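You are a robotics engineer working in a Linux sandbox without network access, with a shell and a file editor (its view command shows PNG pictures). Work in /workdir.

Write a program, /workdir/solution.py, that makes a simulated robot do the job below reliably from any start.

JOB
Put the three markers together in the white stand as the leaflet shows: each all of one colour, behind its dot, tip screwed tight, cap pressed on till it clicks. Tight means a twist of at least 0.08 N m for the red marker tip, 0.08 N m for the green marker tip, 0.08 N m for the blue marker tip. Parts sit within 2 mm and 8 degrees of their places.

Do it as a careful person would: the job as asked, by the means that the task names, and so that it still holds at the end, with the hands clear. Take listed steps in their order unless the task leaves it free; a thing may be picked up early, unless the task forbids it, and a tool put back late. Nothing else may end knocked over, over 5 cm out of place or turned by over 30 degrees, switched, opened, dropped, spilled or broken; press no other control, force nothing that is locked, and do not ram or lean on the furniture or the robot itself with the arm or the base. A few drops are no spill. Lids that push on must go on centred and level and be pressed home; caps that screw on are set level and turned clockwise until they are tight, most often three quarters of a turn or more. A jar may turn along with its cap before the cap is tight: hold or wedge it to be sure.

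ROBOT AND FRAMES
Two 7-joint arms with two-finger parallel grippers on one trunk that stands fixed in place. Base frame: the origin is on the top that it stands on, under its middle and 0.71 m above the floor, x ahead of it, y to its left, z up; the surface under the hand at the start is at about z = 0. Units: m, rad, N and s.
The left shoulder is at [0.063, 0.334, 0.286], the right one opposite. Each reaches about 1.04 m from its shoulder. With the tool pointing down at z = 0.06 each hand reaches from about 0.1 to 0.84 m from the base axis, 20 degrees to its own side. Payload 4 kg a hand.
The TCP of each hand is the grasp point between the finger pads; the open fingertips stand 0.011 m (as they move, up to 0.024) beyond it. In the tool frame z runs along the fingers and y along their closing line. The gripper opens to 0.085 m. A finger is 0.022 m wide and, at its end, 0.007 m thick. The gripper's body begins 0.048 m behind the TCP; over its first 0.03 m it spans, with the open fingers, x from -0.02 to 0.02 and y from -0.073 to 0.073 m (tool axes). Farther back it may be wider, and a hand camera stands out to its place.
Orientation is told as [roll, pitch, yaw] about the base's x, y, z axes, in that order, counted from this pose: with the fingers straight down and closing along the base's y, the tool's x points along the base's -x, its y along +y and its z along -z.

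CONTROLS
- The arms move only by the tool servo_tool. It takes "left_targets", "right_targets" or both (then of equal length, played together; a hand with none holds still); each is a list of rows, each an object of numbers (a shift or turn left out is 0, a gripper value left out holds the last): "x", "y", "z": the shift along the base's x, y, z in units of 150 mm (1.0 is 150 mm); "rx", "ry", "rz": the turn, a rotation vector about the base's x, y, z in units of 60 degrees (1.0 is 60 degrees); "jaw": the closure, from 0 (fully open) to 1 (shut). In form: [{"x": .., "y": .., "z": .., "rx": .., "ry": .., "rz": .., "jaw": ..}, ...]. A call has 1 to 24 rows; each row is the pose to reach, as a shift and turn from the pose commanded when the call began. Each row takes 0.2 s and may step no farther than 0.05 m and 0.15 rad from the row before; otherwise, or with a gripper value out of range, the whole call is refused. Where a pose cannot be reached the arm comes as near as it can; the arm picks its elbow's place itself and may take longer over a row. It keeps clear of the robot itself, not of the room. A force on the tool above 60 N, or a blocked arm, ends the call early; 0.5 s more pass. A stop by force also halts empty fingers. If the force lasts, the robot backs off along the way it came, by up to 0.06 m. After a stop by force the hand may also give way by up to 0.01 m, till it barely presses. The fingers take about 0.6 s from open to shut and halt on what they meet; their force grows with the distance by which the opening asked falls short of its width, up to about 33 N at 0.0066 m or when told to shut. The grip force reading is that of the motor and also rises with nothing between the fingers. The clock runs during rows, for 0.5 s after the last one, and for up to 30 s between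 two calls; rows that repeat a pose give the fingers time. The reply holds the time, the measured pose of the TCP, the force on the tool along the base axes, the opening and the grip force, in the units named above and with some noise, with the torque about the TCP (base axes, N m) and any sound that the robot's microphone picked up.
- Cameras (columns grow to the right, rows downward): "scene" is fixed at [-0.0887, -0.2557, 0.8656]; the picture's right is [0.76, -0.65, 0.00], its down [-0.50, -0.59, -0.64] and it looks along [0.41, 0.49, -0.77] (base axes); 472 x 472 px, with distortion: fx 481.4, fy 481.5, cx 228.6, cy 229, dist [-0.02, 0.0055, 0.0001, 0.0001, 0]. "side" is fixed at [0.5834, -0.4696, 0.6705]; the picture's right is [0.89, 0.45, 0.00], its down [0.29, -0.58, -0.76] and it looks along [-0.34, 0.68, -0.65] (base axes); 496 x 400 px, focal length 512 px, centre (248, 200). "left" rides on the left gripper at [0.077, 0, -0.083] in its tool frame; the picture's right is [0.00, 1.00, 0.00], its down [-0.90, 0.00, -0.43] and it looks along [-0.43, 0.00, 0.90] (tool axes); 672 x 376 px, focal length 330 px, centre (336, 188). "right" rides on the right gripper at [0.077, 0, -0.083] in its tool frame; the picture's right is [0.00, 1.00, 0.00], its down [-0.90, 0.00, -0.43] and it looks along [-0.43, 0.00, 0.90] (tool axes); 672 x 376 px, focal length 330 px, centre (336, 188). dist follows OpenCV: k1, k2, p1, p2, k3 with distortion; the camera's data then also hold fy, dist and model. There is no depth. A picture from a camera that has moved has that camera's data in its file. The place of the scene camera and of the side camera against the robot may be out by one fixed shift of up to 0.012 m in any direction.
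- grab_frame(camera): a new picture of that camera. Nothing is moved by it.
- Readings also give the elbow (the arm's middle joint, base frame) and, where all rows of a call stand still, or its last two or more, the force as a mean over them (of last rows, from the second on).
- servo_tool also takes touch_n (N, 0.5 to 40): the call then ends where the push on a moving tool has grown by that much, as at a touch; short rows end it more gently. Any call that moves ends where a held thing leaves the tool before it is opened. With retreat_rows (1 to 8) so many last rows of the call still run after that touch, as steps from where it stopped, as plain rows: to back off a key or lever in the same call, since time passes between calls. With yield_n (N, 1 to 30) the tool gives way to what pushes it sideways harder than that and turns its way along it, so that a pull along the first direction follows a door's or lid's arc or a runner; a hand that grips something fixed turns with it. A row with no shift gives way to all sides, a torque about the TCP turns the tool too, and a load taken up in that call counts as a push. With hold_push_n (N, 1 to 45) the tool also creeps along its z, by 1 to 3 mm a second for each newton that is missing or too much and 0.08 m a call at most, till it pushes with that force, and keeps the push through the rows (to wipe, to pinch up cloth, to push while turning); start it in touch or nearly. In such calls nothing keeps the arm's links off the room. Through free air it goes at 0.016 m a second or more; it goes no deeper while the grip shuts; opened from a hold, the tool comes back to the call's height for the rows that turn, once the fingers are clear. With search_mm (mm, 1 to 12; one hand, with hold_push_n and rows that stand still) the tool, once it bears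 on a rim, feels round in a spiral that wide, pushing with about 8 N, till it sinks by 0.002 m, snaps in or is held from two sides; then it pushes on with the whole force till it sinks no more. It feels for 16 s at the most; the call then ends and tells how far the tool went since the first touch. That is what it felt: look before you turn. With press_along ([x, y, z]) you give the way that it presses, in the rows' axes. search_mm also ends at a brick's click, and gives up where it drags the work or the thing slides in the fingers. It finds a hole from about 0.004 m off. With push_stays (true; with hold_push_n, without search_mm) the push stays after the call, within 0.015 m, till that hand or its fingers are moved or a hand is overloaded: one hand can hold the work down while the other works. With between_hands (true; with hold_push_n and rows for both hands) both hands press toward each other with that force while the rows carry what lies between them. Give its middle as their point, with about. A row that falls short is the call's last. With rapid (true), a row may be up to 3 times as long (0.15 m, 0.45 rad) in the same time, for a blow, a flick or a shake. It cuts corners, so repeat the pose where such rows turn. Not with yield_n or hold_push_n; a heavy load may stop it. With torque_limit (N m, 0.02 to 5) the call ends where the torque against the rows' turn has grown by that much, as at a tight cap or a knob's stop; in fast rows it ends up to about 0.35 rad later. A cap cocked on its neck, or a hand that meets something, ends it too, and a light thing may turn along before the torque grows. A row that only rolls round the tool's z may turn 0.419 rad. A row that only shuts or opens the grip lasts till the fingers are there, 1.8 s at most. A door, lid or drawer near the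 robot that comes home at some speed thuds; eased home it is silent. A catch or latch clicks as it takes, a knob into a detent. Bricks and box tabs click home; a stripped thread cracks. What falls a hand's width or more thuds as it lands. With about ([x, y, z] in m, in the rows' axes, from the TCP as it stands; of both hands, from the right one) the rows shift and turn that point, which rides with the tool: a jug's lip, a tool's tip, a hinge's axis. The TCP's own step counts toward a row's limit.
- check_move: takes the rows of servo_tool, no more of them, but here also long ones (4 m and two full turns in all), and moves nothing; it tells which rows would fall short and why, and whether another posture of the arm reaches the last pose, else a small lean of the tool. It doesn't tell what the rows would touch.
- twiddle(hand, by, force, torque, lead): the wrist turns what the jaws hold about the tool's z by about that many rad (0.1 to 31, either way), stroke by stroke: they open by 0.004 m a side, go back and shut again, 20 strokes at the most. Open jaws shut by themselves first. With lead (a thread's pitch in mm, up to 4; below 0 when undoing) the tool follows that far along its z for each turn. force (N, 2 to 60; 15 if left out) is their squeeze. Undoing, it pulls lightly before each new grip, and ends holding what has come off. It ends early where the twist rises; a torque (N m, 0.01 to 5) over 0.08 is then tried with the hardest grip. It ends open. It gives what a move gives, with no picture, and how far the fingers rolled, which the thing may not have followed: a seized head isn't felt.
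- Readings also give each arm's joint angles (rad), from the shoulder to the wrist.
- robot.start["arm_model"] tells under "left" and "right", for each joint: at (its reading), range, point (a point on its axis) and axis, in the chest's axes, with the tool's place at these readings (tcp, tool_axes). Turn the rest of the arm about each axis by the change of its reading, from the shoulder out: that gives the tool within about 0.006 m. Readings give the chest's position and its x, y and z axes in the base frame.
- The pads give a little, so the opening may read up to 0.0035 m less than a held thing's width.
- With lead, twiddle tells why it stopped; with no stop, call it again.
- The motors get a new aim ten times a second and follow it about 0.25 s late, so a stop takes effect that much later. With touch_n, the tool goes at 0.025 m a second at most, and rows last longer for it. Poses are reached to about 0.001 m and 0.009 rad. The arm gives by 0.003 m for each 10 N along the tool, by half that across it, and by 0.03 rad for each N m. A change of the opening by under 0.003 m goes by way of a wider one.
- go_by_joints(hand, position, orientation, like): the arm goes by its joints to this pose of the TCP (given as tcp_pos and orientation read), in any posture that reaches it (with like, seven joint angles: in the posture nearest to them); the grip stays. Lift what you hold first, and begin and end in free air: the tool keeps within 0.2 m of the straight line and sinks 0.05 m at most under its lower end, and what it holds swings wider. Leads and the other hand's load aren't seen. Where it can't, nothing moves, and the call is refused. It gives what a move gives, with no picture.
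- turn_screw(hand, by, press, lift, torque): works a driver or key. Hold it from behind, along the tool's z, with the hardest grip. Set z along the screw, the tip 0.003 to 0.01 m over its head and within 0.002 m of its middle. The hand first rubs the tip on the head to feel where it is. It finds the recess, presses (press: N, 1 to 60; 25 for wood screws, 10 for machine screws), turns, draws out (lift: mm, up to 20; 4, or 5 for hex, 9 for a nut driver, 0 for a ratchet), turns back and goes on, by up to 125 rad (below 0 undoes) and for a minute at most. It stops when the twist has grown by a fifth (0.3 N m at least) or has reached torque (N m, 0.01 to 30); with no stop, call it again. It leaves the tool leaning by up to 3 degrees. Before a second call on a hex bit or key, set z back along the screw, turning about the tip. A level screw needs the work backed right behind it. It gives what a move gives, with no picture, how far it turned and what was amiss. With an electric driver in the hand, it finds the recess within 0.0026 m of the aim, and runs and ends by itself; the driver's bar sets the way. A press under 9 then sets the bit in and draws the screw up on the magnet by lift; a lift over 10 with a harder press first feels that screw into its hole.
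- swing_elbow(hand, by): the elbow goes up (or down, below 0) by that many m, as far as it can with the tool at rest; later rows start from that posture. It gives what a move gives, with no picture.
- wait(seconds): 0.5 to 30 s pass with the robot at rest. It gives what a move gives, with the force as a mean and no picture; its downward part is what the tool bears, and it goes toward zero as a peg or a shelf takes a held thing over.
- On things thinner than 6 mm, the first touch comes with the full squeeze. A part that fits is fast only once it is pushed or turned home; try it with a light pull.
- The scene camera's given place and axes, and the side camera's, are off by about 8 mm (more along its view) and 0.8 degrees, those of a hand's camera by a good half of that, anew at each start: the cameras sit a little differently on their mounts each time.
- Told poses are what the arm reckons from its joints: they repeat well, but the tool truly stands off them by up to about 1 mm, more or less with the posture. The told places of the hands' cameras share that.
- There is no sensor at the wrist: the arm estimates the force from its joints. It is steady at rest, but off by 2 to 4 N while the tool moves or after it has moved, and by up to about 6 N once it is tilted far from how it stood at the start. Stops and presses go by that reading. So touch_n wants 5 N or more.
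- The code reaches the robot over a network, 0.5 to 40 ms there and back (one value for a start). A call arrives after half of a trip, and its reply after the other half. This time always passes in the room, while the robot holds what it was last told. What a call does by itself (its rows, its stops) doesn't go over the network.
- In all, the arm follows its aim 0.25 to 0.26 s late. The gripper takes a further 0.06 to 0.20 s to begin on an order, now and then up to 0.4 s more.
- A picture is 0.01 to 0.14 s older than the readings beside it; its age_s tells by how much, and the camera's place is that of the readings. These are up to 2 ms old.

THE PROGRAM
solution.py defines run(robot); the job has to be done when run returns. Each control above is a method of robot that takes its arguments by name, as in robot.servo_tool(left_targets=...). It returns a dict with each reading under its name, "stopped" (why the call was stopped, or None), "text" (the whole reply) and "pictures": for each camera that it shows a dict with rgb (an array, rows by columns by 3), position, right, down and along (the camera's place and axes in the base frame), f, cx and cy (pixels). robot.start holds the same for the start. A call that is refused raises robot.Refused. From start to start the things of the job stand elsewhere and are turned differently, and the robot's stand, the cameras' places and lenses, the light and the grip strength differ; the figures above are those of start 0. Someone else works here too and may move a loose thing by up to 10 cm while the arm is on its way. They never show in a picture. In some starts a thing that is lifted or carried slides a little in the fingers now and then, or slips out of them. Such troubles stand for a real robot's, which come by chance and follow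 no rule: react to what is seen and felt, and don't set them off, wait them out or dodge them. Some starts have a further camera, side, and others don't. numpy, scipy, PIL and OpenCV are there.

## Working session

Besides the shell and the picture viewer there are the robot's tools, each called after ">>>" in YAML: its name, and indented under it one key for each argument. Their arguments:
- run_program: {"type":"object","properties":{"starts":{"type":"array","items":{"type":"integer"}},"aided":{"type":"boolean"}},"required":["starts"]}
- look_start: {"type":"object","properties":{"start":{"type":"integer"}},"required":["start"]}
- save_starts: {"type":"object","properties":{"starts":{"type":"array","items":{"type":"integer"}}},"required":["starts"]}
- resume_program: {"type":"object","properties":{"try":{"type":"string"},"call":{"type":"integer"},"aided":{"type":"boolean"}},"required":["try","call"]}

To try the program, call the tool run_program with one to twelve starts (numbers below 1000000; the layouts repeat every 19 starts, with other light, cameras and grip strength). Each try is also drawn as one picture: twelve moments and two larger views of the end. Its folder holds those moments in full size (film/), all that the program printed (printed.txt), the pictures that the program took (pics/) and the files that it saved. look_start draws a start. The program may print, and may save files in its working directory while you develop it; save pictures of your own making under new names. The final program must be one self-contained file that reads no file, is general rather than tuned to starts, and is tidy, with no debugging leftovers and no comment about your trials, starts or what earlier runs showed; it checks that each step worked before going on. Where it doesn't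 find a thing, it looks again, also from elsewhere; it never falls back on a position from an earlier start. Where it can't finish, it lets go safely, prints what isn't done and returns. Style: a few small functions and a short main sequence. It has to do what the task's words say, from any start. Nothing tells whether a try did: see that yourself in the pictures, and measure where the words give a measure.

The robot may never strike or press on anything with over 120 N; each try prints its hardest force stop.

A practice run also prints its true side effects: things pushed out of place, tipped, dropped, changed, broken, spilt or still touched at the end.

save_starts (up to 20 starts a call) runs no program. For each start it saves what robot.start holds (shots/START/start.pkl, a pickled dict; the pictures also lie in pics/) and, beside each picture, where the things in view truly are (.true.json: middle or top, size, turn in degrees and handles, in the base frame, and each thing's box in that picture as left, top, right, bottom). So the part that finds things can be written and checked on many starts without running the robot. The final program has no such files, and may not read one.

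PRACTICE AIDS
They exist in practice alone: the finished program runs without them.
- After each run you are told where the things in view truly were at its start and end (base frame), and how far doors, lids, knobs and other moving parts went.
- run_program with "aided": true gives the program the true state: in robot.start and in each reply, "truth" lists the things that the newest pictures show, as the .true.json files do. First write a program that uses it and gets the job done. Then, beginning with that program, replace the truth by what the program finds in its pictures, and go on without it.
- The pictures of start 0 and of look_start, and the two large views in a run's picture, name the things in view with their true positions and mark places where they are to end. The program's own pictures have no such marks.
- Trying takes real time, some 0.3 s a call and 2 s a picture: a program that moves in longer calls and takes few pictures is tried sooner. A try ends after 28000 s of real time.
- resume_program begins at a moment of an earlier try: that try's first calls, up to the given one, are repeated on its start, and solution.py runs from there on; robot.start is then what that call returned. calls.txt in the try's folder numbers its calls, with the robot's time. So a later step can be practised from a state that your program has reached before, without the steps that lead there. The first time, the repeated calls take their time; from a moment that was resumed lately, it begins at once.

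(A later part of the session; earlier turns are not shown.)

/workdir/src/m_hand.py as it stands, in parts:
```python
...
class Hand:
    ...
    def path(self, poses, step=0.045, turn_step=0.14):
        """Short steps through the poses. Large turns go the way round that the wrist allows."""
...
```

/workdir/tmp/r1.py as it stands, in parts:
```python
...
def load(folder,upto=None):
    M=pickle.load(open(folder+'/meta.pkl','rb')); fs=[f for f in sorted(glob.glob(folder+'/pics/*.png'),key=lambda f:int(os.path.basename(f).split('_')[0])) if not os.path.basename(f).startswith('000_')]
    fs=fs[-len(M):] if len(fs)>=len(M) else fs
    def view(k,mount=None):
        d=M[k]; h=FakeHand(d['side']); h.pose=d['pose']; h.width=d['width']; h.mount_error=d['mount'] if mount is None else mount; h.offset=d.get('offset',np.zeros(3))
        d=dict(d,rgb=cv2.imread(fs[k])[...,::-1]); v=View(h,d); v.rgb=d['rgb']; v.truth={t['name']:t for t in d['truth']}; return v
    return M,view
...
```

>>> run_program:
  starts: [312,313,314,315,316,317,318,319,320,321,322,323]

```text
start 312: the program ran to its end; ended at 811 s after 422 calls; force stops 0; side effects: none; picture: runs/020_start312/film.png
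truly, at the start (base frame, m): marker stand middle [0.299, 0.11, 0.029], turned -90.0 degrees; red marker barrel middle [0.298, -0.071, 0.049], turned -149.0 degrees; red ink cartridge middle [0.377, 0.142, 0.049], turned -90.0 degrees; green marker barrel middle [0.505, 0.006, 0.049], turned 143.0 degrees; green ink cartridge middle [0.445, 0.142, 0.049], turned -90.0 degrees; blue marker barrel middle [0.512, 0.095, 0.049], turned -94.0 degrees; blue ink cartridge middle [0.377, 0.078, 0.049], turned -90.0 degrees; red marker tip middle [0.377, 0.014, 0.038], turned -90.0 degrees; red marker cap middle [0.214, 0.155, 0.037], turned -144.0 degrees; green marker tip middle [0.225, 0.078, 0.038], turned -90.0 degrees; green marker cap middle [0.361, 0.213, 0.029], turned -102.0 degrees; blue marker tip middle [0.216, 0.206, 0.04], turned -121.0 degrees; blue marker cap middle [0.225, 0.014, 0.035], turned -90.0 degrees; marker leaflet middle [0.658, 0.25, 0.133], turned -90.0 degrees; olive gel pen cap middle [0.45, 0.264, 0.004], turned 81.0 degrees; plain twin-tip pen cap middle [0.372, 0.362, 0.004], turned -142.0 degrees
truly, at the end (base frame, m): marker stand middle [0.299, 0.11, 0.029], turned -90.0 degrees; red marker barrel middle [0.305, 0.168, 0.073], turned -89.0 degrees; red ink cartridge middle [0.305, 0.167, 0.088], turned -92.0 degrees; green marker barrel middle [0.305, 0.11, 0.073], turned -90.0 degrees; green ink cartridge middle [0.305, 0.109, 0.088], turned -109.0 degrees; blue marker barrel middle [0.305, 0.052, 0.073], turned -90.0 degrees; blue ink cartridge middle [0.304, 0.052, 0.088], turned -107.0 degrees; red marker tip middle [0.305, 0.168, 0.136], turned 119.0 degrees; red marker cap middle [0.305, 0.168, 0.149], turned -162.0 degrees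; green marker tip middle [0.305, 0.11, 0.136], turned 71.0 degrees; green marker cap middle [0.305, 0.11, 0.149], turned 45.0 degrees; blue marker tip middle [0.305, 0.052, 0.136], turned 62.0 degrees; blue marker cap middle [0.305, 0.052, 0.149], turned -115.0 degrees; black sign pen middle [0.357, 0.539, 0.005], turned -99.0 degrees; grey twin-tip pen middle [0.337, 0.556, 0.004], turned -100.0 degrees; peach gel pen middle [0.346, 0.565, 0.005], turned -99.0 degrees
truly, parts that move: right table drawer slides from 0 (shut) to 280 (open) mm: 0 at the start, 0 to 0 on the way, 0 at the end
All three markers are put together.

start 313: the program ran to its end; ended at 781 s after 415 calls; force stops 0; side effects: none; picture: runs/020_start313/film.png
truly, at the start (base frame, m): marker stand middle [0.3, -0.038, 0.029], turned 91.0 degrees; red marker barrel middle [0.518, 0.064, 0.049], turned 107.0 degrees; red ink cartridge middle [0.379, 0.011, 0.049], turned -90.0 degrees; green marker barrel middle [0.333, 0.168, 0.049], turned 159.0 degrees; green ink cartridge middle [0.447, 0.012, 0.049], turned -90.0 degrees; blue marker barrel middle [0.446, 0.232, 0.013], turned -2.0 degrees; blue ink cartridge middle [0.38, -0.053, 0.049], turned -90.0 degrees; red marker tip middle [0.38, -0.117, 0.038], turned -90.0 degrees; red marker cap middle [0.227, 0.011, 0.035], turned -90.0 degrees; green marker tip middle [0.21, -0.067, 0.04], turned -178.0 degrees; green marker cap middle [0.379, 0.075, 0.035], turned -90.0 degrees; blue marker tip middle [0.227, 0.075, 0.038], turned -90.0 degrees; blue marker cap middle [0.228, -0.117, 0.035], turned -90.0 degrees; phone stand middle [0.452, -0.223, 0.037], turned -114.0 degrees; olive gel pen cap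 middle [0.45, 0.164, 0.004], turned 81.0 degrees; marker leaflet middle [0.659, 0.124, 0.133], turned -93.0 degrees
truly, at the end (base frame, m): marker stand middle [0.3, -0.038, 0.029], turned 91.0 degrees; red marker barrel middle [0.295, -0.096, 0.073], turned 91.0 degrees; red ink cartridge middle [0.296, -0.096, 0.088], turned -100.0 degrees; green marker barrel middle [0.294, -0.038, 0.073], turned 91.0 degrees; green ink cartridge middle [0.294, -0.038, 0.088], turned -113.0 degrees; blue marker barrel middle [0.293, 0.019, 0.073], turned 91.0 degrees; blue ink cartridge middle [0.293, 0.019, 0.088], turned -96.0 degrees; red marker tip middle [0.295, -0.096, 0.136], turned 87.0 degrees; red marker cap middle [0.295, -0.096, 0.149], turned -164.0 degrees; green marker tip middle [0.294, -0.038, 0.136], turned 19.0 degrees; green marker cap middle [0.294, -0.038, 0.149], turned -87.0 degrees; blue marker tip middle [0.293, 0.019, 0.136], turned 45.0 degrees; blue marker cap middle [0.293, 0.019, 0.149], turned -34.0 degrees; pen holder middle [0.477, 0.575, 0.051], turned -84.0 degrees; thick black marker middle [0.332, 0.503, 0.008], turned -97.0 degrees; wooden pen tray middle [0.285, -0.55, 0.012], turned 0.0 degrees
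All three markers are put together.

start 314: the program ran to its end; ended at 762 s after 391 calls; force stops 0; side effects: none; picture: runs/020_start314/film.png
truly, at the start (base frame, m): marker stand middle [0.299, -0.09, 0.029], turned -90.0 degrees; red marker barrel middle [0.286, 0.073, 0.049], turned -75.0 degrees; red ink cartridge middle [0.377, -0.058, 0.049], turned -90.0 degrees; green marker barrel middle [0.377, -0.265, 0.049], turned 54.0 degrees; green ink cartridge middle [0.445, -0.058, 0.049], turned -90.0 degrees; blue marker barrel middle [0.43, -0.237, 0.049], turned -103.0 degrees; blue ink cartridge middle [0.377, -0.122, 0.049], turned -90.0 degrees; red marker tip middle [0.377, -0.186, 0.038], turned -90.0 degrees; red marker cap middle [0.215, -0.069, 0.037], turned 34.0 degrees; green marker tip middle [0.225, -0.122, 0.038], turned -90.0 degrees; green marker cap middle [0.377, 0.006, 0.035], turned -90.0 degrees; blue marker tip middle [0.225, 0.006, 0.038], turned -90.0 degrees; blue marker cap middle [0.225, -0.186, 0.035], turned -90.0 degrees; marker leaflet middle [0.645, 0.063, 0.133], turned -88.0 degrees; wiping cloth middle [0.525, -0.67, 0.001], its own corners [[0.426, -0.562, 0.001], [0.415, -0.755, 0.003], [0.611, -0.769, 0.004], [0.623, -0.575, 0.003]], 100% lying open; wooden pen tray middle [0.285, -0.65, 0.012], turned 0.0 degrees
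truly, at the end (base frame, m): marker stand middle [0.299, -0.09, 0.029], turned -90.0 degrees; red marker barrel middle [0.305, -0.032, 0.073], turned -89.0 degrees; red ink cartridge middle [0.305, -0.031, 0.088], turned -74.0 degrees; green marker barrel middle [0.305, -0.09, 0.073], turned -90.0 degrees; green ink cartridge middle [0.304, -0.089, 0.088], turned -73.0 degrees; blue marker barrel middle [0.304, -0.148, 0.073], turned -90.0 degrees; blue ink cartridge middle [0.304, -0.148, 0.088], turned -86.0 degrees; red marker tip middle [0.305, -0.032, 0.136], turned 125.0 degrees; red marker cap middle [0.305, -0.032, 0.149], turned 50.0 degrees; green marker tip middle [0.305, -0.09, 0.136], turned -165.0 degrees; green marker cap middle [0.305, -0.09, 0.149], turned -112.0 degrees; blue marker tip middle [0.304, -0.148, 0.136], turned 92.0 degrees; blue marker cap middle [0.304, -0.148, 0.149], turned -16.0 degrees; pen holder middle [0.477, 0.476, 0.051], turned -83.0 degrees; grey rollerball pen middle [0.334, 0.465, 0.005], turned -92.0 degrees; olive gel pen middle [0.333, 0.429, 0.004], turned -94.0 degrees
truly, parts that move: right table drawer slides from 0 (shut) to 280 (open) mm: 0 at the start, 0 to 0 on the way, 0 at the end
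All three markers are put together.

start 315: the program ran to its end; ended at 776 s after 396 calls; force stops 0; side effects: none; picture: runs/020_start315/film.png
truly, at the start (base frame, m): marker stand middle [0.249, 0.01, 0.029], turned -90.0 degrees; red marker barrel middle [0.395, 0.224, 0.049], turned -115.0 degrees; red ink cartridge middle [0.327, 0.042, 0.049], turned -90.0 degrees; green marker barrel middle [0.223, 0.18, 0.049], turned 88.0 degrees; green ink cartridge middle [0.395, 0.042, 0.049], turned -90.0 degrees; blue marker barrel middle [0.15, -0.14, 0.049], turned 20.0 degrees; blue ink cartridge middle [0.327, -0.022, 0.049], turned -90.0 degrees; red marker tip middle [0.338, -0.079, 0.04], turned -172.0 degrees; red marker cap middle [0.175, 0.042, 0.035], turned -90.0 degrees; green marker tip middle [0.175, -0.022, 0.038], turned -90.0 degrees; green marker cap middle [0.327, 0.106, 0.035], turned -90.0 degrees; blue marker tip middle [0.175, 0.106, 0.038], turned -90.0 degrees; blue marker cap middle [0.175, -0.086, 0.035], turned -90.0 degrees; marker leaflet middle [0.6, 0.147, 0.133], turned -84.0 degrees; olive gel pen cap middle [0.4, 0.164, 0.004], turned 81.0 degrees; frosted gel pen cap middle [0.363, 0.209, 0.004], turned -92.0 degrees
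truly, at the end (base frame, m): marker stand middle [0.249, 0.01, 0.029], turned -90.0 degrees; red marker barrel middle [0.255, 0.068, 0.073], turned -90.0 degrees; red ink cartridge middle [0.256, 0.067, 0.088], turned -111.0 degrees; green marker barrel middle [0.255, 0.01, 0.073], turned -92.0 degrees; green ink cartridge middle [0.255, 0.009, 0.088], turned -110.0 degrees; blue marker barrel middle [0.255, -0.048, 0.073], turned -89.0 degrees; blue ink cartridge middle [0.254, -0.048, 0.088], turned -109.0 degrees; red marker tip middle [0.255, 0.068, 0.136], turned 27.0 degrees; red marker cap middle [0.255, 0.068, 0.149], turned -104.0 degrees; green marker tip middle [0.255, 0.01, 0.136], turned 101.0 degrees; green marker cap middle [0.255, 0.01, 0.149], turned -107.0 degrees; blue marker tip middle [0.255, -0.048, 0.136], turned 90.0 degrees; blue marker cap middle [0.255, -0.048, 0.149], turned 147.0 degrees; pen holder middle [0.427, 0.575, 0.051], turned -84.0 degrees; aqua click pen middle [0.35, 0.506, 0.005], turned -104.0 degrees; thick black marker middle [0.282, 0.503, 0.008], turned -97.0 degrees
truly, parts that move: right table drawer slides from 0 (shut) to 280 (open) mm: 0 at the start, 0 to 0 on the way, 0 at the end
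All three markers are put together.

start 316: the program ran to its end; ended at 806 s after 436 calls; force stops 0; side effects: none; picture: runs/020_start316/film.png
truly, at the start (base frame, m): marker stand middle [0.249, 0.11, 0.029], turned -90.0 degrees; red marker barrel middle [0.459, -0.026, 0.049], turned -67.0 degrees; red ink cartridge middle [0.327, 0.142, 0.049], turned -90.0 degrees; green marker barrel middle [0.401, 0.294, 0.049], turned -112.0 degrees; green ink cartridge middle [0.395, 0.142, 0.049], turned -90.0 degrees; blue marker barrel middle [0.336, 0.348, 0.013], turned -94.0 degrees; blue ink cartridge middle [0.327, 0.078, 0.049], turned -90.0 degrees; red marker tip middle [0.319, -0.001, 0.04], turned -129.0 degrees; red marker cap middle [0.17, 0.123, 0.037], turned 137.0 degrees; green marker tip middle [0.175, 0.078, 0.038], turned -90.0 degrees; green marker cap middle [0.316, 0.199, 0.037], turned 5.0 degrees; blue marker tip middle [0.175, 0.206, 0.038], turned -90.0 degrees; blue marker cap middle [0.175, 0.014, 0.035], turned -90.0 degrees; phone stand middle [0.402, -0.123, 0.037], turned -114.0 degrees; marker work board middle [0.285, 0.11, 0.008], turned -90.0 degrees; scribble pad middle [0.225, -0.185, 0.005], turned -94.0 degrees
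truly, at the end (base frame, m): marker stand middle [0.249, 0.11, 0.029], turned -90.0 degrees; red marker barrel middle [0.255, 0.168, 0.073], turned -91.0 degrees; red ink cartridge middle [0.255, 0.167, 0.088], turned -79.0 degrees; green marker barrel middle [0.254, 0.11, 0.073], turned -91.0 degrees; green ink cartridge middle [0.254, 0.11, 0.088], turned -111.0 degrees; blue marker barrel middle [0.255, 0.052, 0.073], turned -89.0 degrees; blue ink cartridge middle [0.254, 0.052, 0.088], turned -108.0 degrees; red marker tip middle [0.255, 0.168, 0.136], turned -176.0 degrees; red marker cap middle [0.255, 0.168, 0.149], turned 134.0 degrees; green marker tip middle [0.254, 0.11, 0.136], turned 69.0 degrees; green marker cap middle [0.254, 0.11, 0.149], turned -37.0 degrees; blue marker tip middle [0.255, 0.052, 0.136], turned 34.0 degrees; blue marker cap middle [0.255, 0.052, 0.149], turned -28.0 degrees; black sign pen middle [0.307, 0.539, 0.005], turned -99.0 degrees; black double marker middle [0.317, 0.572, 0.005], turned -99.0 degrees; pen holder middle [0.427, 0.675, 0.051], turned -84.0 degrees
All three markers are put together.

start 317: the program ran to its end; ended at 879 s after 466 calls; force stops 0; side effects: none; picture: runs/020_start317/film.png
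truly, at the start (base frame, m): marker stand middle [0.313, -0.076, 0.029], turned -90.0 degrees; red marker barrel middle [0.187, -0.22, 0.013], turned 130.0 degrees; red ink cartridge middle [0.391, -0.044, 0.049], turned -90.0 degrees; green marker barrel middle [0.395, -0.235, 0.049], turned 67.0 degrees; green ink cartridge middle [0.459, -0.044, 0.049], turned -90.0 degrees; blue marker barrel middle [0.217, 0.098, 0.049], turned 172.0 degrees; blue ink cartridge middle [0.391, -0.108, 0.049], turned -90.0 degrees; red marker tip middle [0.391, -0.172, 0.038], turned -90.0 degrees; red marker cap middle [0.225, -0.032, 0.037], turned -128.0 degrees; green marker tip middle [0.225, -0.088, 0.04], turned 72.0 degrees; green marker cap middle [0.391, 0.02, 0.035], turned -90.0 degrees; blue marker tip middle [0.239, 0.02, 0.038], turned -90.0 degrees; blue marker cap middle [0.239, -0.172, 0.035], turned -90.0 degrees; wiping cloth middle [0.525, -0.67, 0.001], its own corners [[0.426, -0.562, 0.001], [0.415, -0.755, 0.003], [0.611, -0.769, 0.004], [0.623, -0.575, 0.003]], 100% lying open; marker leaflet middle [0.66, 0.128, 0.133], turned -82.0 degrees; olive gel pen cap middle [0.45, 0.064, 0.004], turned 81.0 degrees
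truly, at the end (base frame, m): marker stand middle [0.313, -0.076, 0.029], turned -90.0 degrees; red marker barrel middle [0.319, -0.018, 0.073], turned -91.0 degrees; red ink cartridge middle [0.319, -0.019, 0.088], turned -78.0 degrees; green marker barrel middle [0.319, -0.076, 0.073], turned -90.0 degrees; green ink cartridge middle [0.318, -0.076, 0.088], turned -80.0 degrees; blue marker barrel middle [0.319, -0.134, 0.073], turned -90.0 degrees; blue ink cartridge middle [0.319, -0.134, 0.088], turned -85.0 degrees; red marker tip middle [0.319, -0.018, 0.136], turned 115.0 degrees; red marker cap middle [0.319, -0.018, 0.149], turned -114.0 degrees; green marker tip middle [0.319, -0.076, 0.136], turned -92.0 degrees; green marker cap middle [0.319, -0.076, 0.149], turned -105.0 degrees; blue marker tip middle [0.319, -0.134, 0.136], turned 118.0 degrees; blue marker cap middle [0.319, -0.134, 0.149], turned -14.0 degrees; pen holder middle [0.477, 0.475, 0.051], turned -84.0 degrees; grey rollerball pen middle [0.334, 0.465, 0.005], turned -92.0 degrees; wooden pen tray middle [0.285, -0.65, 0.012], turned 0.0 degrees
truly, parts that move: right table drawer slides from 0 (shut) to 280 (open) mm: 0 at the start, 0 to 0 on the way, 0 at the end
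the red barrel does not show where it was
All three markers are put together.

start 318: the program ran to its end; ended at 755 s after 399 calls; force stops 0; side effects: none; picture: runs/020_start318/film.png
truly, at the start (base frame, m): marker stand middle [0.299, 0.06, 0.029], turned -90.0 degrees; red marker barrel middle [0.507, 0.033, 0.049], turned -145.0 degrees; red ink cartridge middle [0.377, 0.092, 0.049], turned -90.0 degrees; green marker barrel middle [0.504, 0.197, 0.049], turned 70.0 degrees; green ink cartridge middle [0.445, 0.092, 0.049], turned -90.0 degrees; blue marker barrel middle [0.42, -0.09, 0.049], turned -79.0 degrees; blue ink cartridge middle [0.377, 0.028, 0.049], turned -90.0 degrees; red marker tip middle [0.364, -0.023, 0.04], turned 105.0 degrees; red marker cap middle [0.232, 0.079, 0.037], turned -47.0 degrees; green marker tip middle [0.225, 0.028, 0.038], turned -90.0 degrees; green marker cap middle [0.377, 0.156, 0.035], turned -90.0 degrees; blue marker tip middle [0.225, 0.156, 0.038], turned -90.0 degrees; blue marker cap middle [0.225, -0.036, 0.035], turned -90.0 degrees; phone stand middle [0.452, -0.173, 0.037], turned -114.0 degrees; marker work board middle [0.335, 0.06, 0.008], turned -90.0 degrees; plain twin-tip pen cap middle [0.372, 0.312, 0.004], turned -142.0 degrees
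truly, at the end (base frame, m): marker stand middle [0.299, 0.06, 0.029], turned -90.0 degrees; red marker barrel middle [0.305, 0.118, 0.073], turned -92.0 degrees; red ink cartridge middle [0.305, 0.118, 0.088], turned -93.0 degrees; green marker barrel middle [0.305, 0.06, 0.073], turned -90.0 degrees; green ink cartridge middle [0.305, 0.06, 0.088], turned -109.0 degrees; blue marker barrel middle [0.305, 0.002, 0.073], turned -90.0 degrees; blue ink cartridge middle [0.305, 0.002, 0.088], turned -109.0 degrees; red marker tip middle [0.305, 0.118, 0.136], turned -1.0 degrees; red marker cap middle [0.305, 0.118, 0.149], turned -124.0 degrees; green marker tip middle [0.305, 0.06, 0.136], turned 87.0 degrees; green marker cap middle [0.305, 0.06, 0.149], turned -129.0 degrees; blue marker tip middle [0.305, 0.002, 0.136], turned 73.0 degrees; blue marker cap middle [0.305, 0.002, 0.149], turned -121.0 degrees; thick black marker middle [0.332, 0.553, 0.008], turned -97.0 degrees; long double marker cap middle [0.302, 0.533, 0.006], turned 81.0 degrees; peach gel pen middle [0.346, 0.515, 0.005], turned -99.0 degrees
truly, parts that move: right table drawer slides from 0 (shut) to 280 (open) mm: 0 at the start, 0 to 0 on the way, 0 at the end
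All three markers are put together.

start 319: the program ran to its end; ended at 773 s after 413 calls; force stops 0; side effects: none; picture: runs/020_start319/film.png
truly, at the start (base frame, m): marker stand middle [0.299, 0.11, 0.029], turned -90.0 degrees; red marker barrel middle [0.261, 0.258, 0.049], turned -31.0 degrees; red ink cartridge middle [0.377, 0.142, 0.049], turned -90.0 degrees; green marker barrel middle [0.332, -0.036, 0.049], turned -176.0 degrees; green ink cartridge middle [0.445, 0.142, 0.049], turned -90.0 degrees; blue marker barrel middle [0.502, 0.175, 0.049], turned 28.0 degrees; blue ink cartridge middle [0.377, 0.078, 0.049], turned -90.0 degrees; red marker tip middle [0.377, 0.014, 0.038], turned -90.0 degrees; red marker cap middle [0.214, 0.155, 0.037], turned -118.0 degrees; green marker tip middle [0.225, 0.078, 0.038], turned -90.0 degrees; green marker cap middle [0.377, 0.206, 0.035], turned -90.0 degrees; blue marker tip middle [0.225, 0.206, 0.038], turned -90.0 degrees; blue marker cap middle [0.205, 0.03, 0.037], turned -163.0 degrees; phone stand middle [0.452, -0.123, 0.037], turned -114.0 degrees; thick marker cap middle [0.342, 0.312, 0.007], turned -125.0 degrees; frosted gel pen cap middle [0.369, 0.287, 0.004], turned -102.0 degrees
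truly, at the end (base frame, m): marker stand middle [0.299, 0.11, 0.029], turned -90.0 degrees; red marker barrel middle [0.305, 0.168, 0.073], turned -90.0 degrees; red ink cartridge middle [0.305, 0.168, 0.088], turned -92.0 degrees; green marker barrel middle [0.306, 0.11, 0.073], turned -90.0 degrees; green ink cartridge middle [0.306, 0.109, 0.088], turned -119.0 degrees; blue marker barrel middle [0.305, 0.052, 0.073], turned -90.0 degrees; blue ink cartridge middle [0.305, 0.052, 0.088], turned -81.0 degrees; red marker tip middle [0.305, 0.168, 0.136], turned 116.0 degrees; red marker cap middle [0.305, 0.168, 0.149], turned -121.0 degrees; green marker tip middle [0.306, 0.11, 0.136], turned 163.0 degrees; green marker cap middle [0.306, 0.11, 0.149], turned -110.0 degrees; blue marker tip middle [0.305, 0.052, 0.136], turned 115.0 degrees; blue marker cap middle [0.305, 0.052, 0.149], turned -171.0 degrees; black sign pen middle [0.357, 0.539, 0.005], turned -99.0 degrees; grey twin-tip pen middle [0.337, 0.556, 0.004], turned -100.0 degrees; peach gel pen middle [0.346, 0.565, 0.005], turned -99.0 degrees
truly, parts that move: right table drawer slides from 0 (shut) to 280 (open) mm: 0 at the start, 0 to 0 on the way, 0 at the end
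All three markers are put together.

start 320: the program ran to its end; ended at 765 s after 401 calls; force stops 0; side effects: none; picture: runs/020_start320/film.png
truly, at the start (base frame, m): marker stand middle [0.299, 0.01, 0.029], turned -90.0 degrees; red marker barrel middle [0.472, -0.136, 0.049], turned -1.0 degrees; red ink cartridge middle [0.377, 0.042, 0.049], turned -90.0 degrees; green marker barrel middle [0.376, 0.164, 0.049], turned -102.0 degrees; green ink cartridge middle [0.445, 0.042, 0.049], turned -90.0 degrees; blue marker barrel middle [0.231, -0.141, 0.049], turned 175.0 degrees; blue ink cartridge middle [0.377, -0.022, 0.049], turned -90.0 degrees; red marker tip middle [0.359, -0.091, 0.04], turned -150.0 degrees; red marker cap middle [0.212, 0.041, 0.037], turned -63.0 degrees; green marker tip middle [0.226, -0.032, 0.04], turned 79.0 degrees; green marker cap middle [0.377, 0.106, 0.035], turned -90.0 degrees; blue marker tip middle [0.225, 0.106, 0.038], turned -90.0 degrees; blue marker cap middle [0.225, -0.086, 0.035], turned -90.0 degrees; marker leaflet middle [0.64, 0.205, 0.133], turned -89.0 degrees; phone stand middle [0.452, -0.223, 0.037], turned -114.0 degrees; olive gel pen cap middle [0.45, 0.164, 0.004], turned 81.0 degrees
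truly, at the end (base frame, m): marker stand middle [0.299, 0.01, 0.029], turned -90.0 degrees; red marker barrel middle [0.305, 0.068, 0.073], turned -90.0 degrees; red ink cartridge middle [0.305, 0.068, 0.088], turned -110.0 degrees; green marker barrel middle [0.305, 0.01, 0.073], turned -90.0 degrees; green ink cartridge middle [0.305, 0.009, 0.088], turned -107.0 degrees; blue marker barrel middle [0.305, -0.049, 0.073], turned -90.0 degrees; blue ink cartridge middle [0.305, -0.048, 0.088], turned -109.0 degrees; red marker tip middle [0.305, 0.068, 0.136], turned 68.0 degrees; red marker cap middle [0.305, 0.068, 0.149], turned -27.0 degrees; green marker tip middle [0.305, 0.01, 0.136], turned -143.0 degrees; green marker cap middle [0.305, 0.01, 0.149], turned -120.0 degrees; blue marker tip middle [0.305, -0.049, 0.136], turned 108.0 degrees; blue marker cap middle [0.305, -0.049, 0.149], turned -18.0 degrees; pen holder middle [0.477, 0.575, 0.051], turned -84.0 degrees; thick black marker middle [0.332, 0.503, 0.008], turned -97.0 degrees; grey rollerball pen middle [0.334, 0.565, 0.005], turned -92.0 degrees
truly, parts that move: right table drawer slides from 0 (shut) to 280 (open) mm: 0 at the start, 0 to 0 on the way, 0 at the end
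All three markers are put together.

start 321: the program ran to its end; ended at 792 s after 420 calls; force stops 0; side effects: none; picture: runs/020_start321/film.png
truly, at the start (base frame, m): marker stand middle [0.249, 0.06, 0.029], turned -90.0 degrees; red marker barrel middle [0.198, -0.062, 0.029], turned 168.0 degrees; red ink cartridge middle [0.327, 0.092, 0.049], turned -90.0 degrees; green marker barrel middle [0.319, -0.125, 0.049], turned -59.0 degrees; green ink cartridge middle [0.395, 0.092, 0.049], turned -90.0 degrees; blue marker barrel middle [0.453, 0.075, 0.049], turned -123.0 degrees; blue ink cartridge middle [0.327, 0.028, 0.049], turned -90.0 degrees; red marker tip middle [0.327, -0.036, 0.038], turned -90.0 degrees; red marker cap middle [0.182, 0.107, 0.037], turned -2.0 degrees; green marker tip middle [0.175, 0.028, 0.038], turned -90.0 degrees; green marker cap middle [0.327, 0.156, 0.035], turned -90.0 degrees; blue marker tip middle [0.175, 0.156, 0.038], turned -90.0 degrees; blue marker cap middle [0.171, -0.022, 0.037], turned -104.0 degrees; marker leaflet middle [0.603, 0.182, 0.133], turned -92.0 degrees; olive gel pen cap middle [0.4, 0.214, 0.004], turned 81.0 degrees; phone stand middle [0.402, -0.173, 0.037], turned -114.0 degrees
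truly, at the end (base frame, m): marker stand middle [0.249, 0.06, 0.029], turned -90.0 degrees; red marker barrel middle [0.255, 0.118, 0.073], turned -90.0 degrees; red ink cartridge middle [0.255, 0.118, 0.088], turned -97.0 degrees; green marker barrel middle [0.255, 0.06, 0.073], turned -90.0 degrees; green ink cartridge middle [0.255, 0.061, 0.088], turned -109.0 degrees; blue marker barrel middle [0.255, 0.002, 0.073], turned -91.0 degrees; blue ink cartridge middle [0.255, 0.002, 0.088], turned -104.0 degrees; red marker tip middle [0.255, 0.118, 0.136], turned 109.0 degrees; red marker cap middle [0.255, 0.118, 0.149], turned -31.0 degrees; green marker tip middle [0.255, 0.06, 0.136], turned 89.0 degrees; green marker cap middle [0.255, 0.06, 0.149], turned -120.0 degrees; blue marker tip middle [0.255, 0.002, 0.136], turned 96.0 degrees; blue marker cap middle [0.255, 0.002, 0.149], turned -98.0 degrees; pen holder middle [0.427, 0.625, 0.051], turned -84.0 degrees; black brush pen middle [0.323, 0.534, 0.005], turned -98.0 degrees; black double marker middle [0.317, 0.522, 0.005], turned -99.0 degrees
All three markers are put together.

start 322: the program ran to its end; ended at 761 s after 392 calls; force stops 0; side effects: none; picture: runs/020_start322/film.png
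truly, at the start (base frame, m): marker stand middle [0.299, 0.01, 0.029], turned -90.0 degrees; red marker barrel middle [0.202, -0.158, 0.049], turned -139.0 degrees; red ink cartridge middle [0.377, 0.042, 0.049], turned -90.0 degrees; green marker barrel middle [0.504, -0.088, 0.049], turned 118.0 degrees; green ink cartridge middle [0.445, 0.042, 0.049], turned -90.0 degrees; blue marker barrel middle [0.306, 0.163, 0.049], turned -65.0 degrees; blue ink cartridge middle [0.377, -0.022, 0.049], turned -90.0 degrees; red marker tip middle [0.377, -0.086, 0.038], turned -90.0 degrees; red marker cap middle [0.225, 0.042, 0.035], turned -90.0 degrees; green marker tip middle [0.225, -0.022, 0.038], turned -90.0 degrees; green marker cap middle [0.377, 0.106, 0.035], turned -90.0 degrees; blue marker tip middle [0.225, 0.106, 0.038], turned -90.0 degrees; blue marker cap middle [0.225, -0.086, 0.035], turned -90.0 degrees; marker leaflet middle [0.632, 0.165, 0.133], turned -93.0 degrees; olive gel pen cap middle [0.45, 0.164, 0.004], turned 81.0 degrees; frosted gel pen cap middle [0.369, 0.187, 0.004], turned -102.0 degrees
truly, at the end (base frame, m): marker stand middle [0.299, 0.01, 0.029], turned -90.0 degrees; red marker barrel middle [0.305, 0.067, 0.073], turned -90.0 degrees; red ink cartridge middle [0.304, 0.068, 0.088], turned -99.0 degrees; green marker barrel middle [0.305, 0.01, 0.073], turned -90.0 degrees; green ink cartridge middle [0.304, 0.01, 0.088], turned -108.0 degrees; blue marker barrel middle [0.305, -0.048, 0.073], turned -90.0 degrees; blue ink cartridge middle [0.305, -0.049, 0.088], turned -99.0 degrees; red marker tip middle [0.305, 0.067, 0.136], turned 133.0 degrees; red marker cap middle [0.305, 0.067, 0.149], turned -122.0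 degrees; green marker tip middle [0.305, 0.01, 0.136], turned 97.0 degrees; green marker cap middle [0.305, 0.01, 0.149], turned -118.0 degrees; blue marker tip middle [0.305, -0.048, 0.136], turned 61.0 degrees; blue marker cap middle [0.305, -0.048, 0.149], turned -19.0 degrees; pen holder middle [0.477, 0.575, 0.051], turned -84.0 degrees; thick black marker middle [0.332, 0.503, 0.008], turned -97.0 degrees; wooden pen tray middle [0.285, -0.55, 0.012], turned 0.0 degrees
truly, parts that move: right table drawer slides from 0 (shut) to 280 (open) mm: 0 at the start, 0 to 0 on the way, 0 at the end
All three markers are put together.

start 323: the program ran to its end; ended at 722 s after 385 calls; force stops 0; side effects: none; picture: runs/020_start323/film.png
truly, at the start (base frame, m): marker stand middle [0.299, 0.06, 0.029], turned -90.0 degrees; red marker barrel middle [0.503, 0.067, 0.049], turned 114.0 degrees; red ink cartridge middle [0.377, 0.092, 0.049], turned -90.0 degrees; green marker barrel middle [0.204, 0.234, 0.049], turned -57.0 degrees; green ink cartridge middle [0.445, 0.092, 0.049], turned -90.0 degrees; blue marker barrel middle [0.497, -0.086, 0.049], turned 155.0 degrees; blue ink cartridge middle [0.377, 0.028, 0.049], turned -90.0 degrees; red marker tip middle [0.366, -0.016, 0.04], turned 75.0 degrees; red marker cap middle [0.236, 0.082, 0.037], turned 61.0 degrees; green marker tip middle [0.225, 0.028, 0.038], turned -90.0 degrees; green marker cap middle [0.377, 0.156, 0.035], turned -90.0 degrees; blue marker tip middle [0.236, 0.153, 0.04], turned 46.0 degrees; blue marker cap middle [0.225, -0.036, 0.035], turned -90.0 degrees; marker leaflet middle [0.64, 0.27, 0.133], turned -89.0 degrees; long grey twin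 marker cap middle [0.363, 0.377, 0.012], turned -88.0 degrees; phone stand middle [0.452, -0.173, 0.037], turned -114.0 degrees
truly, at the end (base frame, m): marker stand middle [0.299, 0.06, 0.029], turned -90.0 degrees; red marker barrel middle [0.305, 0.118, 0.073], turned -90.0 degrees; red ink cartridge middle [0.305, 0.118, 0.088], turned -79.0 degrees; green marker barrel middle [0.305, 0.06, 0.073], turned -90.0 degrees; green ink cartridge middle [0.305, 0.061, 0.088], turned -78.0 degrees; blue marker barrel middle [0.304, 0.002, 0.073], turned -91.0 degrees; blue ink cartridge middle [0.305, 0.002, 0.088], turned -85.0 degrees; red marker tip middle [0.305, 0.118, 0.136], turned -35.0 degrees; red marker cap middle [0.305, 0.118, 0.149], turned -30.0 degrees; green marker tip middle [0.305, 0.06, 0.136], turned 85.0 degrees; green marker cap middle [0.305, 0.06, 0.149], turned -133.0 degrees; blue marker tip middle [0.304, 0.002, 0.136], turned -149.0 degrees; blue marker cap middle [0.304, 0.002, 0.149], turned -116.0 degrees; thick black marker middle [0.332, 0.553, 0.008], turned -97.0 degrees; long double marker cap middle [0.302, 0.533, 0.006], turned 81.0 degrees; peach gel pen middle [0.346, 0.515, 0.005], turned -99.0 degrees
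All three markers are put together.
```

```bash
cd /workdir; python3 - <<'E'
import json,glob
for s in (10,13,5):
    for f in glob.glob(f'/workdir/shots/{s}/pics/*.true.json'):
        d=json.load(open(f)); T=d if isinstance(d,list) else d.get('things',d)
        for t in T:
            if t['name']=='pen holder': print(s,f[-22:],{k:v for k,v in t.items() if k!='box'})
E
ls runs/020_start317 runs/020_start317/pics | head -30; sed -n 1,12p runs/020_start317/calls.txt; grep -c . runs/020_start317/calls.txt; ls runs/020_start317/pics/*.png | sed -n 30,46p
```

```text
runs/020_start317:
calls.txt
film
film.png
pics
printed.txt
solution.py

runs/020_start317/pics:
000_left.json
000_left.png
000_right.json
000_right.png
000_scene.json
000_scene.png
000_side.json
000_side.png
005_left.json
005_left.png
008_left.json
008_left.png
011_left.json
011_left.png
015_left.json
015_left.png
018_left.json
018_left.png
022_left.json
022_left.png
025_left.json
1 2.5 s go_by_joints
2 4.8 s servo_tool
3 5.8 s wait
4 5.8 s grab_frame
5 6.5 s servo_tool
6 7.5 s wait
7 7.6 s grab_frame
8 8.9 s servo_tool
9 9.9 s wait
10 9.9 s grab_frame
11 10.8 s servo_tool
12 11.8 s wait
466
runs/020_start317/pics/097_right.png
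runs/020_start317/pics/101_right.png
runs/020_start317/pics/104_right.png
runs/020_start317/pics/113_left.png
runs/020_start317/pics/116_left.png
runs/020_start317/pics/124_left.png
runs/020_start317/pics/128_left.png
runs/020_start317/pics/131_left.png
runs/020_start317/pics/137_left.png
runs/020_start317/pics/140_left.png
runs/020_start317/pics/150_left.png
runs/020_start317/pics/163_right.png
runs/020_start317/pics/166_right.png
runs/020_start317/pics/176_right.png
runs/020_start317/pics/188_right.png
runs/020_start317/pics/191_right.png
runs/020_start317/pics/203_right.png
```

View /workdir/runs/020_start317/film.png

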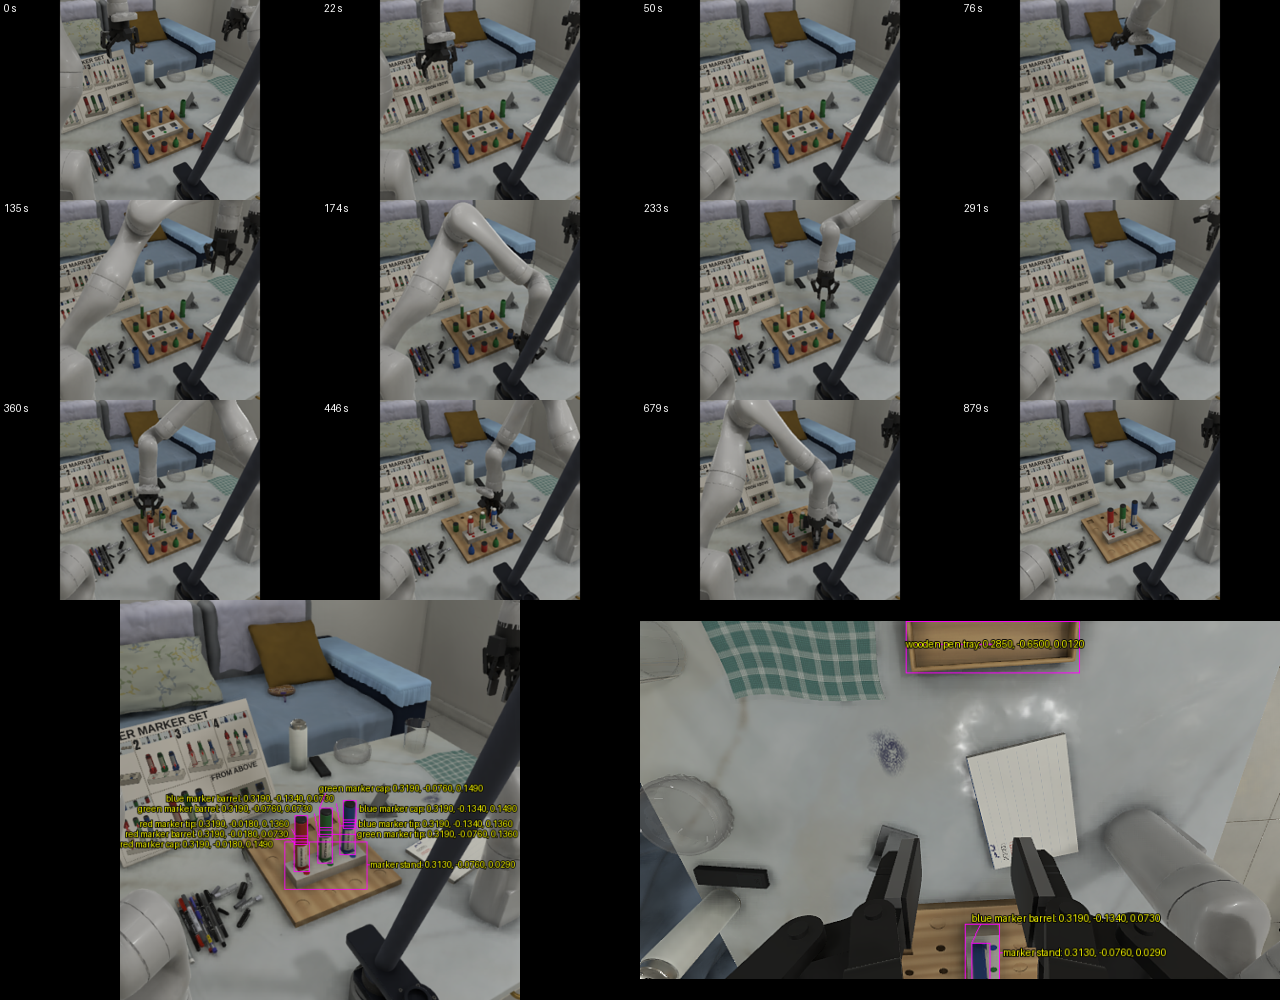

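```bash
cd /workdir; python3 - <<'E'
import cv2,numpy as np
ims=[cv2.imread(f'/workdir/runs/020_start317/pics/{n}_left.png') for n in (113,116,124,137)]
cv2.imwrite('tmp/a.png',np.vstack([np.hstack(ims[:2]),np.hstack(ims[2:])]))
E
grep -l "pen holder" -r shots/10 shots/13 shots/5 2>/dev/null | head; ls shots/10 shots/10/pics | head -20; ls -d runs/*start10 runs/*start29 runs/*start105 2>/dev/null
```

```text
shots/10:
pics
start.pkl

shots/10/pics:
000_left.json
000_left.png
000_left.true.json
000_right.json
000_right.png
000_right.true.json
000_scene.json
000_scene.png
000_scene.true.json
000_side.json
000_side.png
000_side.true.json
runs/008_start10
runs/012_start10
runs/014_start105
```

View /workdir/tmp/a.png

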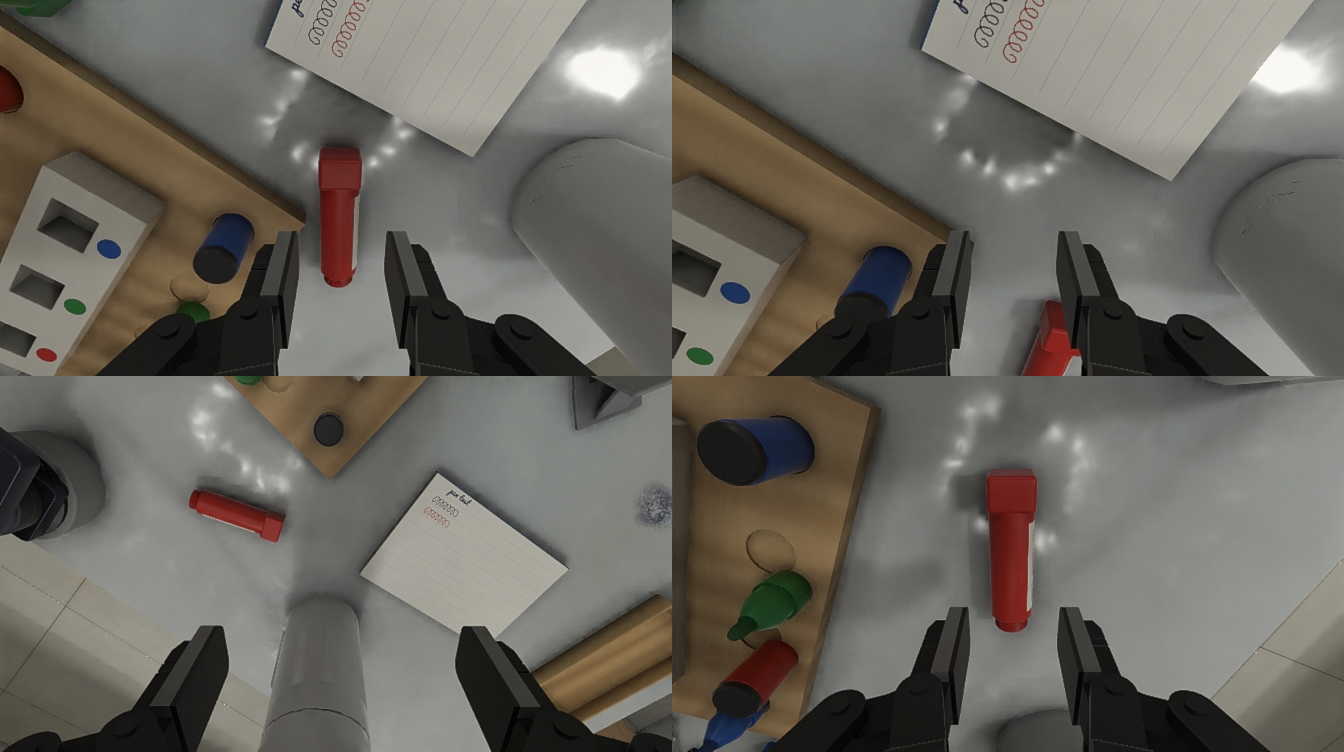

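View /workdir/runs/020_start314/film.png

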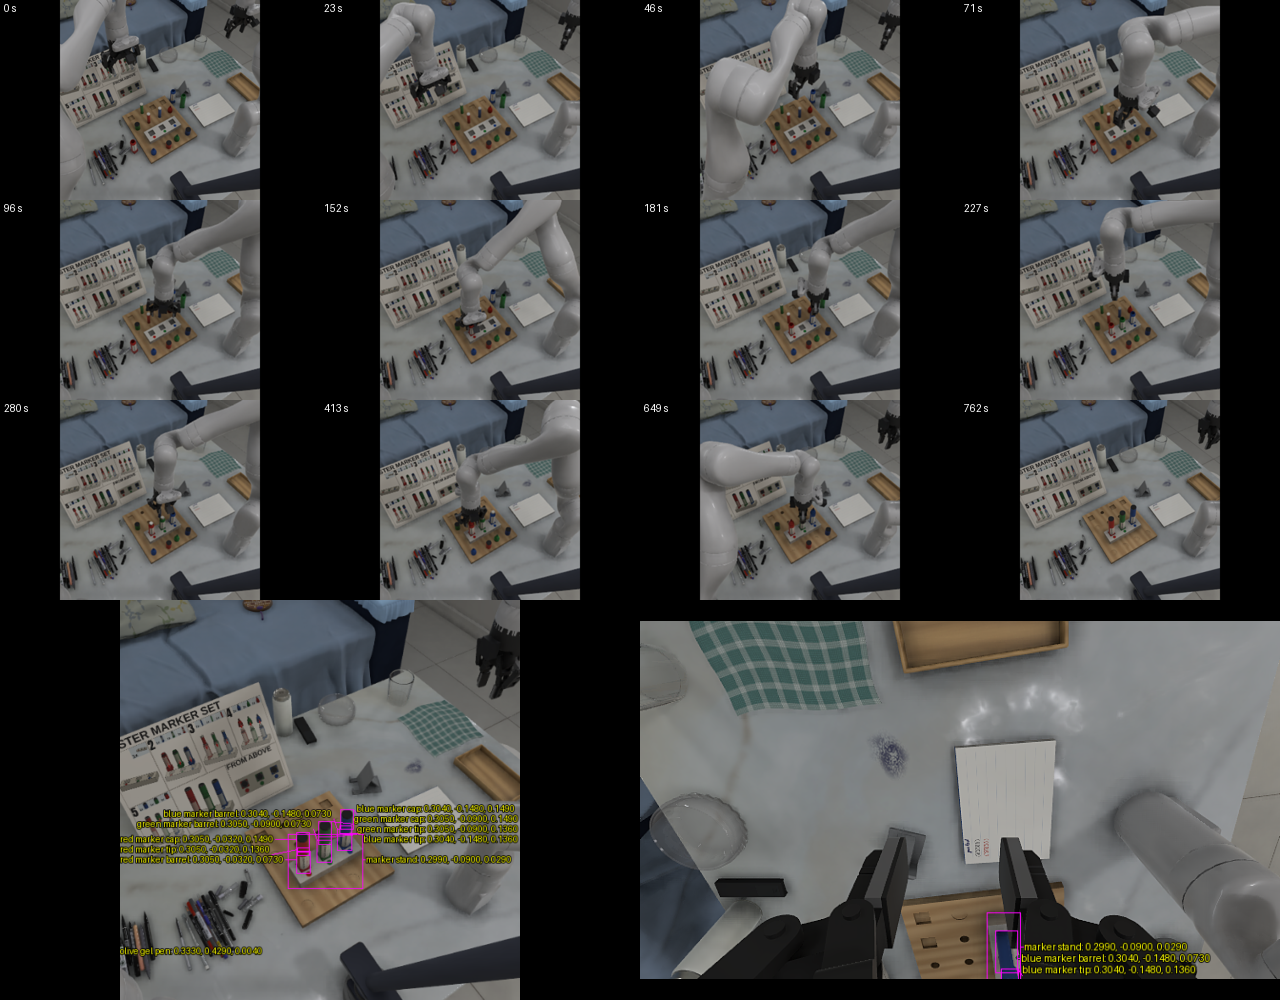

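```bash
cd /workdir; python3 - <<'E'
import pickle,os
for f in ('runs/014_start105','runs/012_start10'):
    if not os.path.exists(f+'/meta.pkl'): print('no',f); continue
    M=pickle.load(open(f+'/meta.pkl','rb'))
    print(f,[(round(d['time']),t['centre'],t['yaw']) for d in M for t in d['truth'] if t['name']=='pen holder'][:3])
D=pickle.load(open('data/10.pkl','rb')) if os.path.exists('data/10.pkl') else []
print([(d.get('tag'),t['centre'],t['yaw']) for d in D for t in d['truth'] if t['name']=='pen holder'][:3])
E
grep -h "twiddle" runs/018_start30*/log.txt | sed 's/.*lead/lead/' | cut -c1-260 | sed 's/[0-9]\+\.[0-9]\+/N/g' | sort | uniq -c | sort -rn | head; grep -h -c "heard: snap" runs/018_start3*/log.txt | tr '\n' ' '; grep -h -m3 "twiddle" runs/018_start300/log.txt | cut -c100-520
```

```text
runs/014_start105 [(61, [0.477, 0.476, 0.051], -83.0), (63, [0.477, 0.476, 0.051], -83.0), (65, [0.477, 0.476, 0.051], -83.0)]
runs/012_start10 [(59, [0.477, 0.475, 0.051], -84.0), (61, [0.477, 0.475, 0.051], -84.0), (64, [0.477, 0.475, 0.051], -84.0)]
[('survey', [0.477, 0.475, 0.051], -84.0), ('survey', [0.477, 0.475, 0.051], -84.0), ('survey', [0.477, 0.475, 0.051], -84.0)]
     30 lead': 2, 'torque': N} ['fingers rolled: N', 'strokes: 7', 'stopped: the twist at the wrist rose to the torque asked for']
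     30 lead': 2, 'torque': N} ['fingers rolled: N', 'strokes: 2', 'stopped: the twist at the wrist rose to the torque asked for']
3 3 3 3 3 3 3 3 3 3 3 3 0.6 2.2 0.3 0.7 0.6 ez 0.69 {'by': 25, 'force': 15, 'lead': 2, 'torque': 0.16} ['fingers rolled: 15.516', 'strokes: 7', 'stopped: the twist at the wrist rose to the torque asked for']
0.6 2.2 0.3 0.7 0.6 ez 0.69 {'by': 25, 'force': 15, 'lead': 2, 'torque': 0.16} ['fingers rolled: 0.035', 'strokes: 2', 'stopped: the twist at the wrist rose to the torque asked for']
-0.6 2.1 0.3 0.8 0.6 ez 0.68 {'by': 25, 'force': 15, 'lead': 2, 'torque': 0.16} ['fingers rolled: 15.516', 'strokes: 7', 'stopped: the twist at the wrist rose to the torque asked for']
```

>>> resume_program:
  try: "017_start115"
  call: 163

```text
start 115: the program ran to its end; ended at 1009 s after 424 calls; force stops 0; side effects: none; picture: runs/021_start115/film.png
truly, at the start (base frame, m): marker stand middle [0.293, -0.012, 0.029], turned -93.0 degrees; red marker barrel middle [0.464, 0.228, 0.013], turned -105.0 degrees; red ink cartridge middle [0.373, 0.015, 0.049], turned -93.0 degrees; green marker barrel middle [0.516, 0.099, 0.049], turned 159.0 degrees; green ink cartridge middle [0.44, 0.011, 0.049], turned -93.0 degrees; blue marker barrel middle [0.294, 0.162, 0.049], turned -54.0 degrees; blue ink cartridge middle [0.369, -0.049, 0.049], turned -93.0 degrees; red marker tip middle [0.365, -0.113, 0.038], turned -93.0 degrees; red marker cap middle [0.221, 0.024, 0.035], turned -93.0 degrees; green marker tip middle [0.217, -0.04, 0.038], turned -93.0 degrees; green marker cap middle [0.376, 0.079, 0.035], turned -93.0 degrees; blue marker tip middle [0.237, 0.107, 0.04], turned -179.0 degrees; blue marker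 cap middle [0.213, -0.104, 0.035], turned -93.0 degrees; phone stand middle [0.452, -0.223, 0.037], turned -114.0 degrees; marker leaflet middle [0.665, 0.186, 0.133], turned -84.0 degrees; olive gel pen cap middle [0.45, 0.164, 0.004], turned 81.0 degrees
truly, at the end (base frame, m): marker stand middle [0.293, -0.012, 0.029], turned -93.0 degrees; red marker barrel middle [0.302, 0.045, 0.073], turned -94.0 degrees; green marker barrel middle [0.299, -0.013, 0.073], turned -93.0 degrees; blue marker barrel middle [0.295, -0.071, 0.073], turned -93.0 degrees; blue ink cartridge middle [0.296, -0.071, 0.088], turned -89.0 degrees; red marker tip middle [0.302, 0.045, 0.136], turned -158.0 degrees; red marker cap middle [0.302, 0.045, 0.149], turned -118.0 degrees; green marker tip middle [0.299, -0.013, 0.136], turned 75.0 degrees; green marker cap middle [0.299, -0.013, 0.149], turned -120.0 degrees; blue marker tip middle [0.295, -0.071, 0.136], turned 32.0 degrees; blue marker cap middle [0.295, -0.071, 0.149], turned 158.0 degrees; pen holder middle [0.477, 0.575, 0.051], turned -84.0 degrees; thick black marker middle [0.332, 0.503, 0.008], turned -97.0 degrees; grey rollerball pen middle [0.334, 0.565, 0.005], turned -92.0 degrees; olive gel pen middle [0.333, 0.529, 0.004], turned -94.0 degrees; wooden pen tray middle [0.285, -0.55, 0.012], turned 0.0 degrees
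truly, parts that move: right table drawer slides from 0 (shut) to 280 (open) mm: 0 at the start, 0 to 0 on the way, 0 at the end
the left hand did not get there: out of reach
All three markers are put together.
```

```bash
cd /workdir; ls runs/021_start115/pics/*.png | sed 's/.*\///' | tr '\n' ' '; ls runs/021_start115/film
```

```text
197_left.png 200_left.png 203_left.png 206_left.png 209_left.png 213_left.png 216_left.png 219_left.png 222_left.png 225_left.png 230_left.png 233_left.png 236_left.png 240_left.png 247_right.png 250_right.png 253_right.png 256_right.png 259_right.png 262_right.png 266_right.png 269_right.png 272_right.png 275_right.png 279_right.png 283_right.png 286_right.png 289_right.png 304_left.png 307_left.png 311_left.png 320_left.png 323_left.png 333_left.png 346_left.png 349_left.png 358_left.png 370_right.png 373_right.png 383_right.png 393_right.png 397_right.png 402_right.png 405_right.png 413_right.png 425_right.png 428_right.png 437_right.png 447_right.png 450_right.png 458_right.png 468_right.png 472_right.png 477_right.png 480_right.png 488_right.png 502_right.png 505_right.png 516_right.png 532_right.png 535_right.png 543_right.png 557_right.png 560_right.png 565_right.png 568_right.png 578_right.png 588_right.png 591_right.png 599_right.png 611_left.png 614_left.png 623_left.png 632_left.png 635_left.png 00_205s.png
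01_228s.png
02_267s.png
03_298s.png
04_347s.png
05_386s.png
06_452s.png
07_505s.png
08_564s.png
09_701s.png
10_935s.png
11_1009s.png
```

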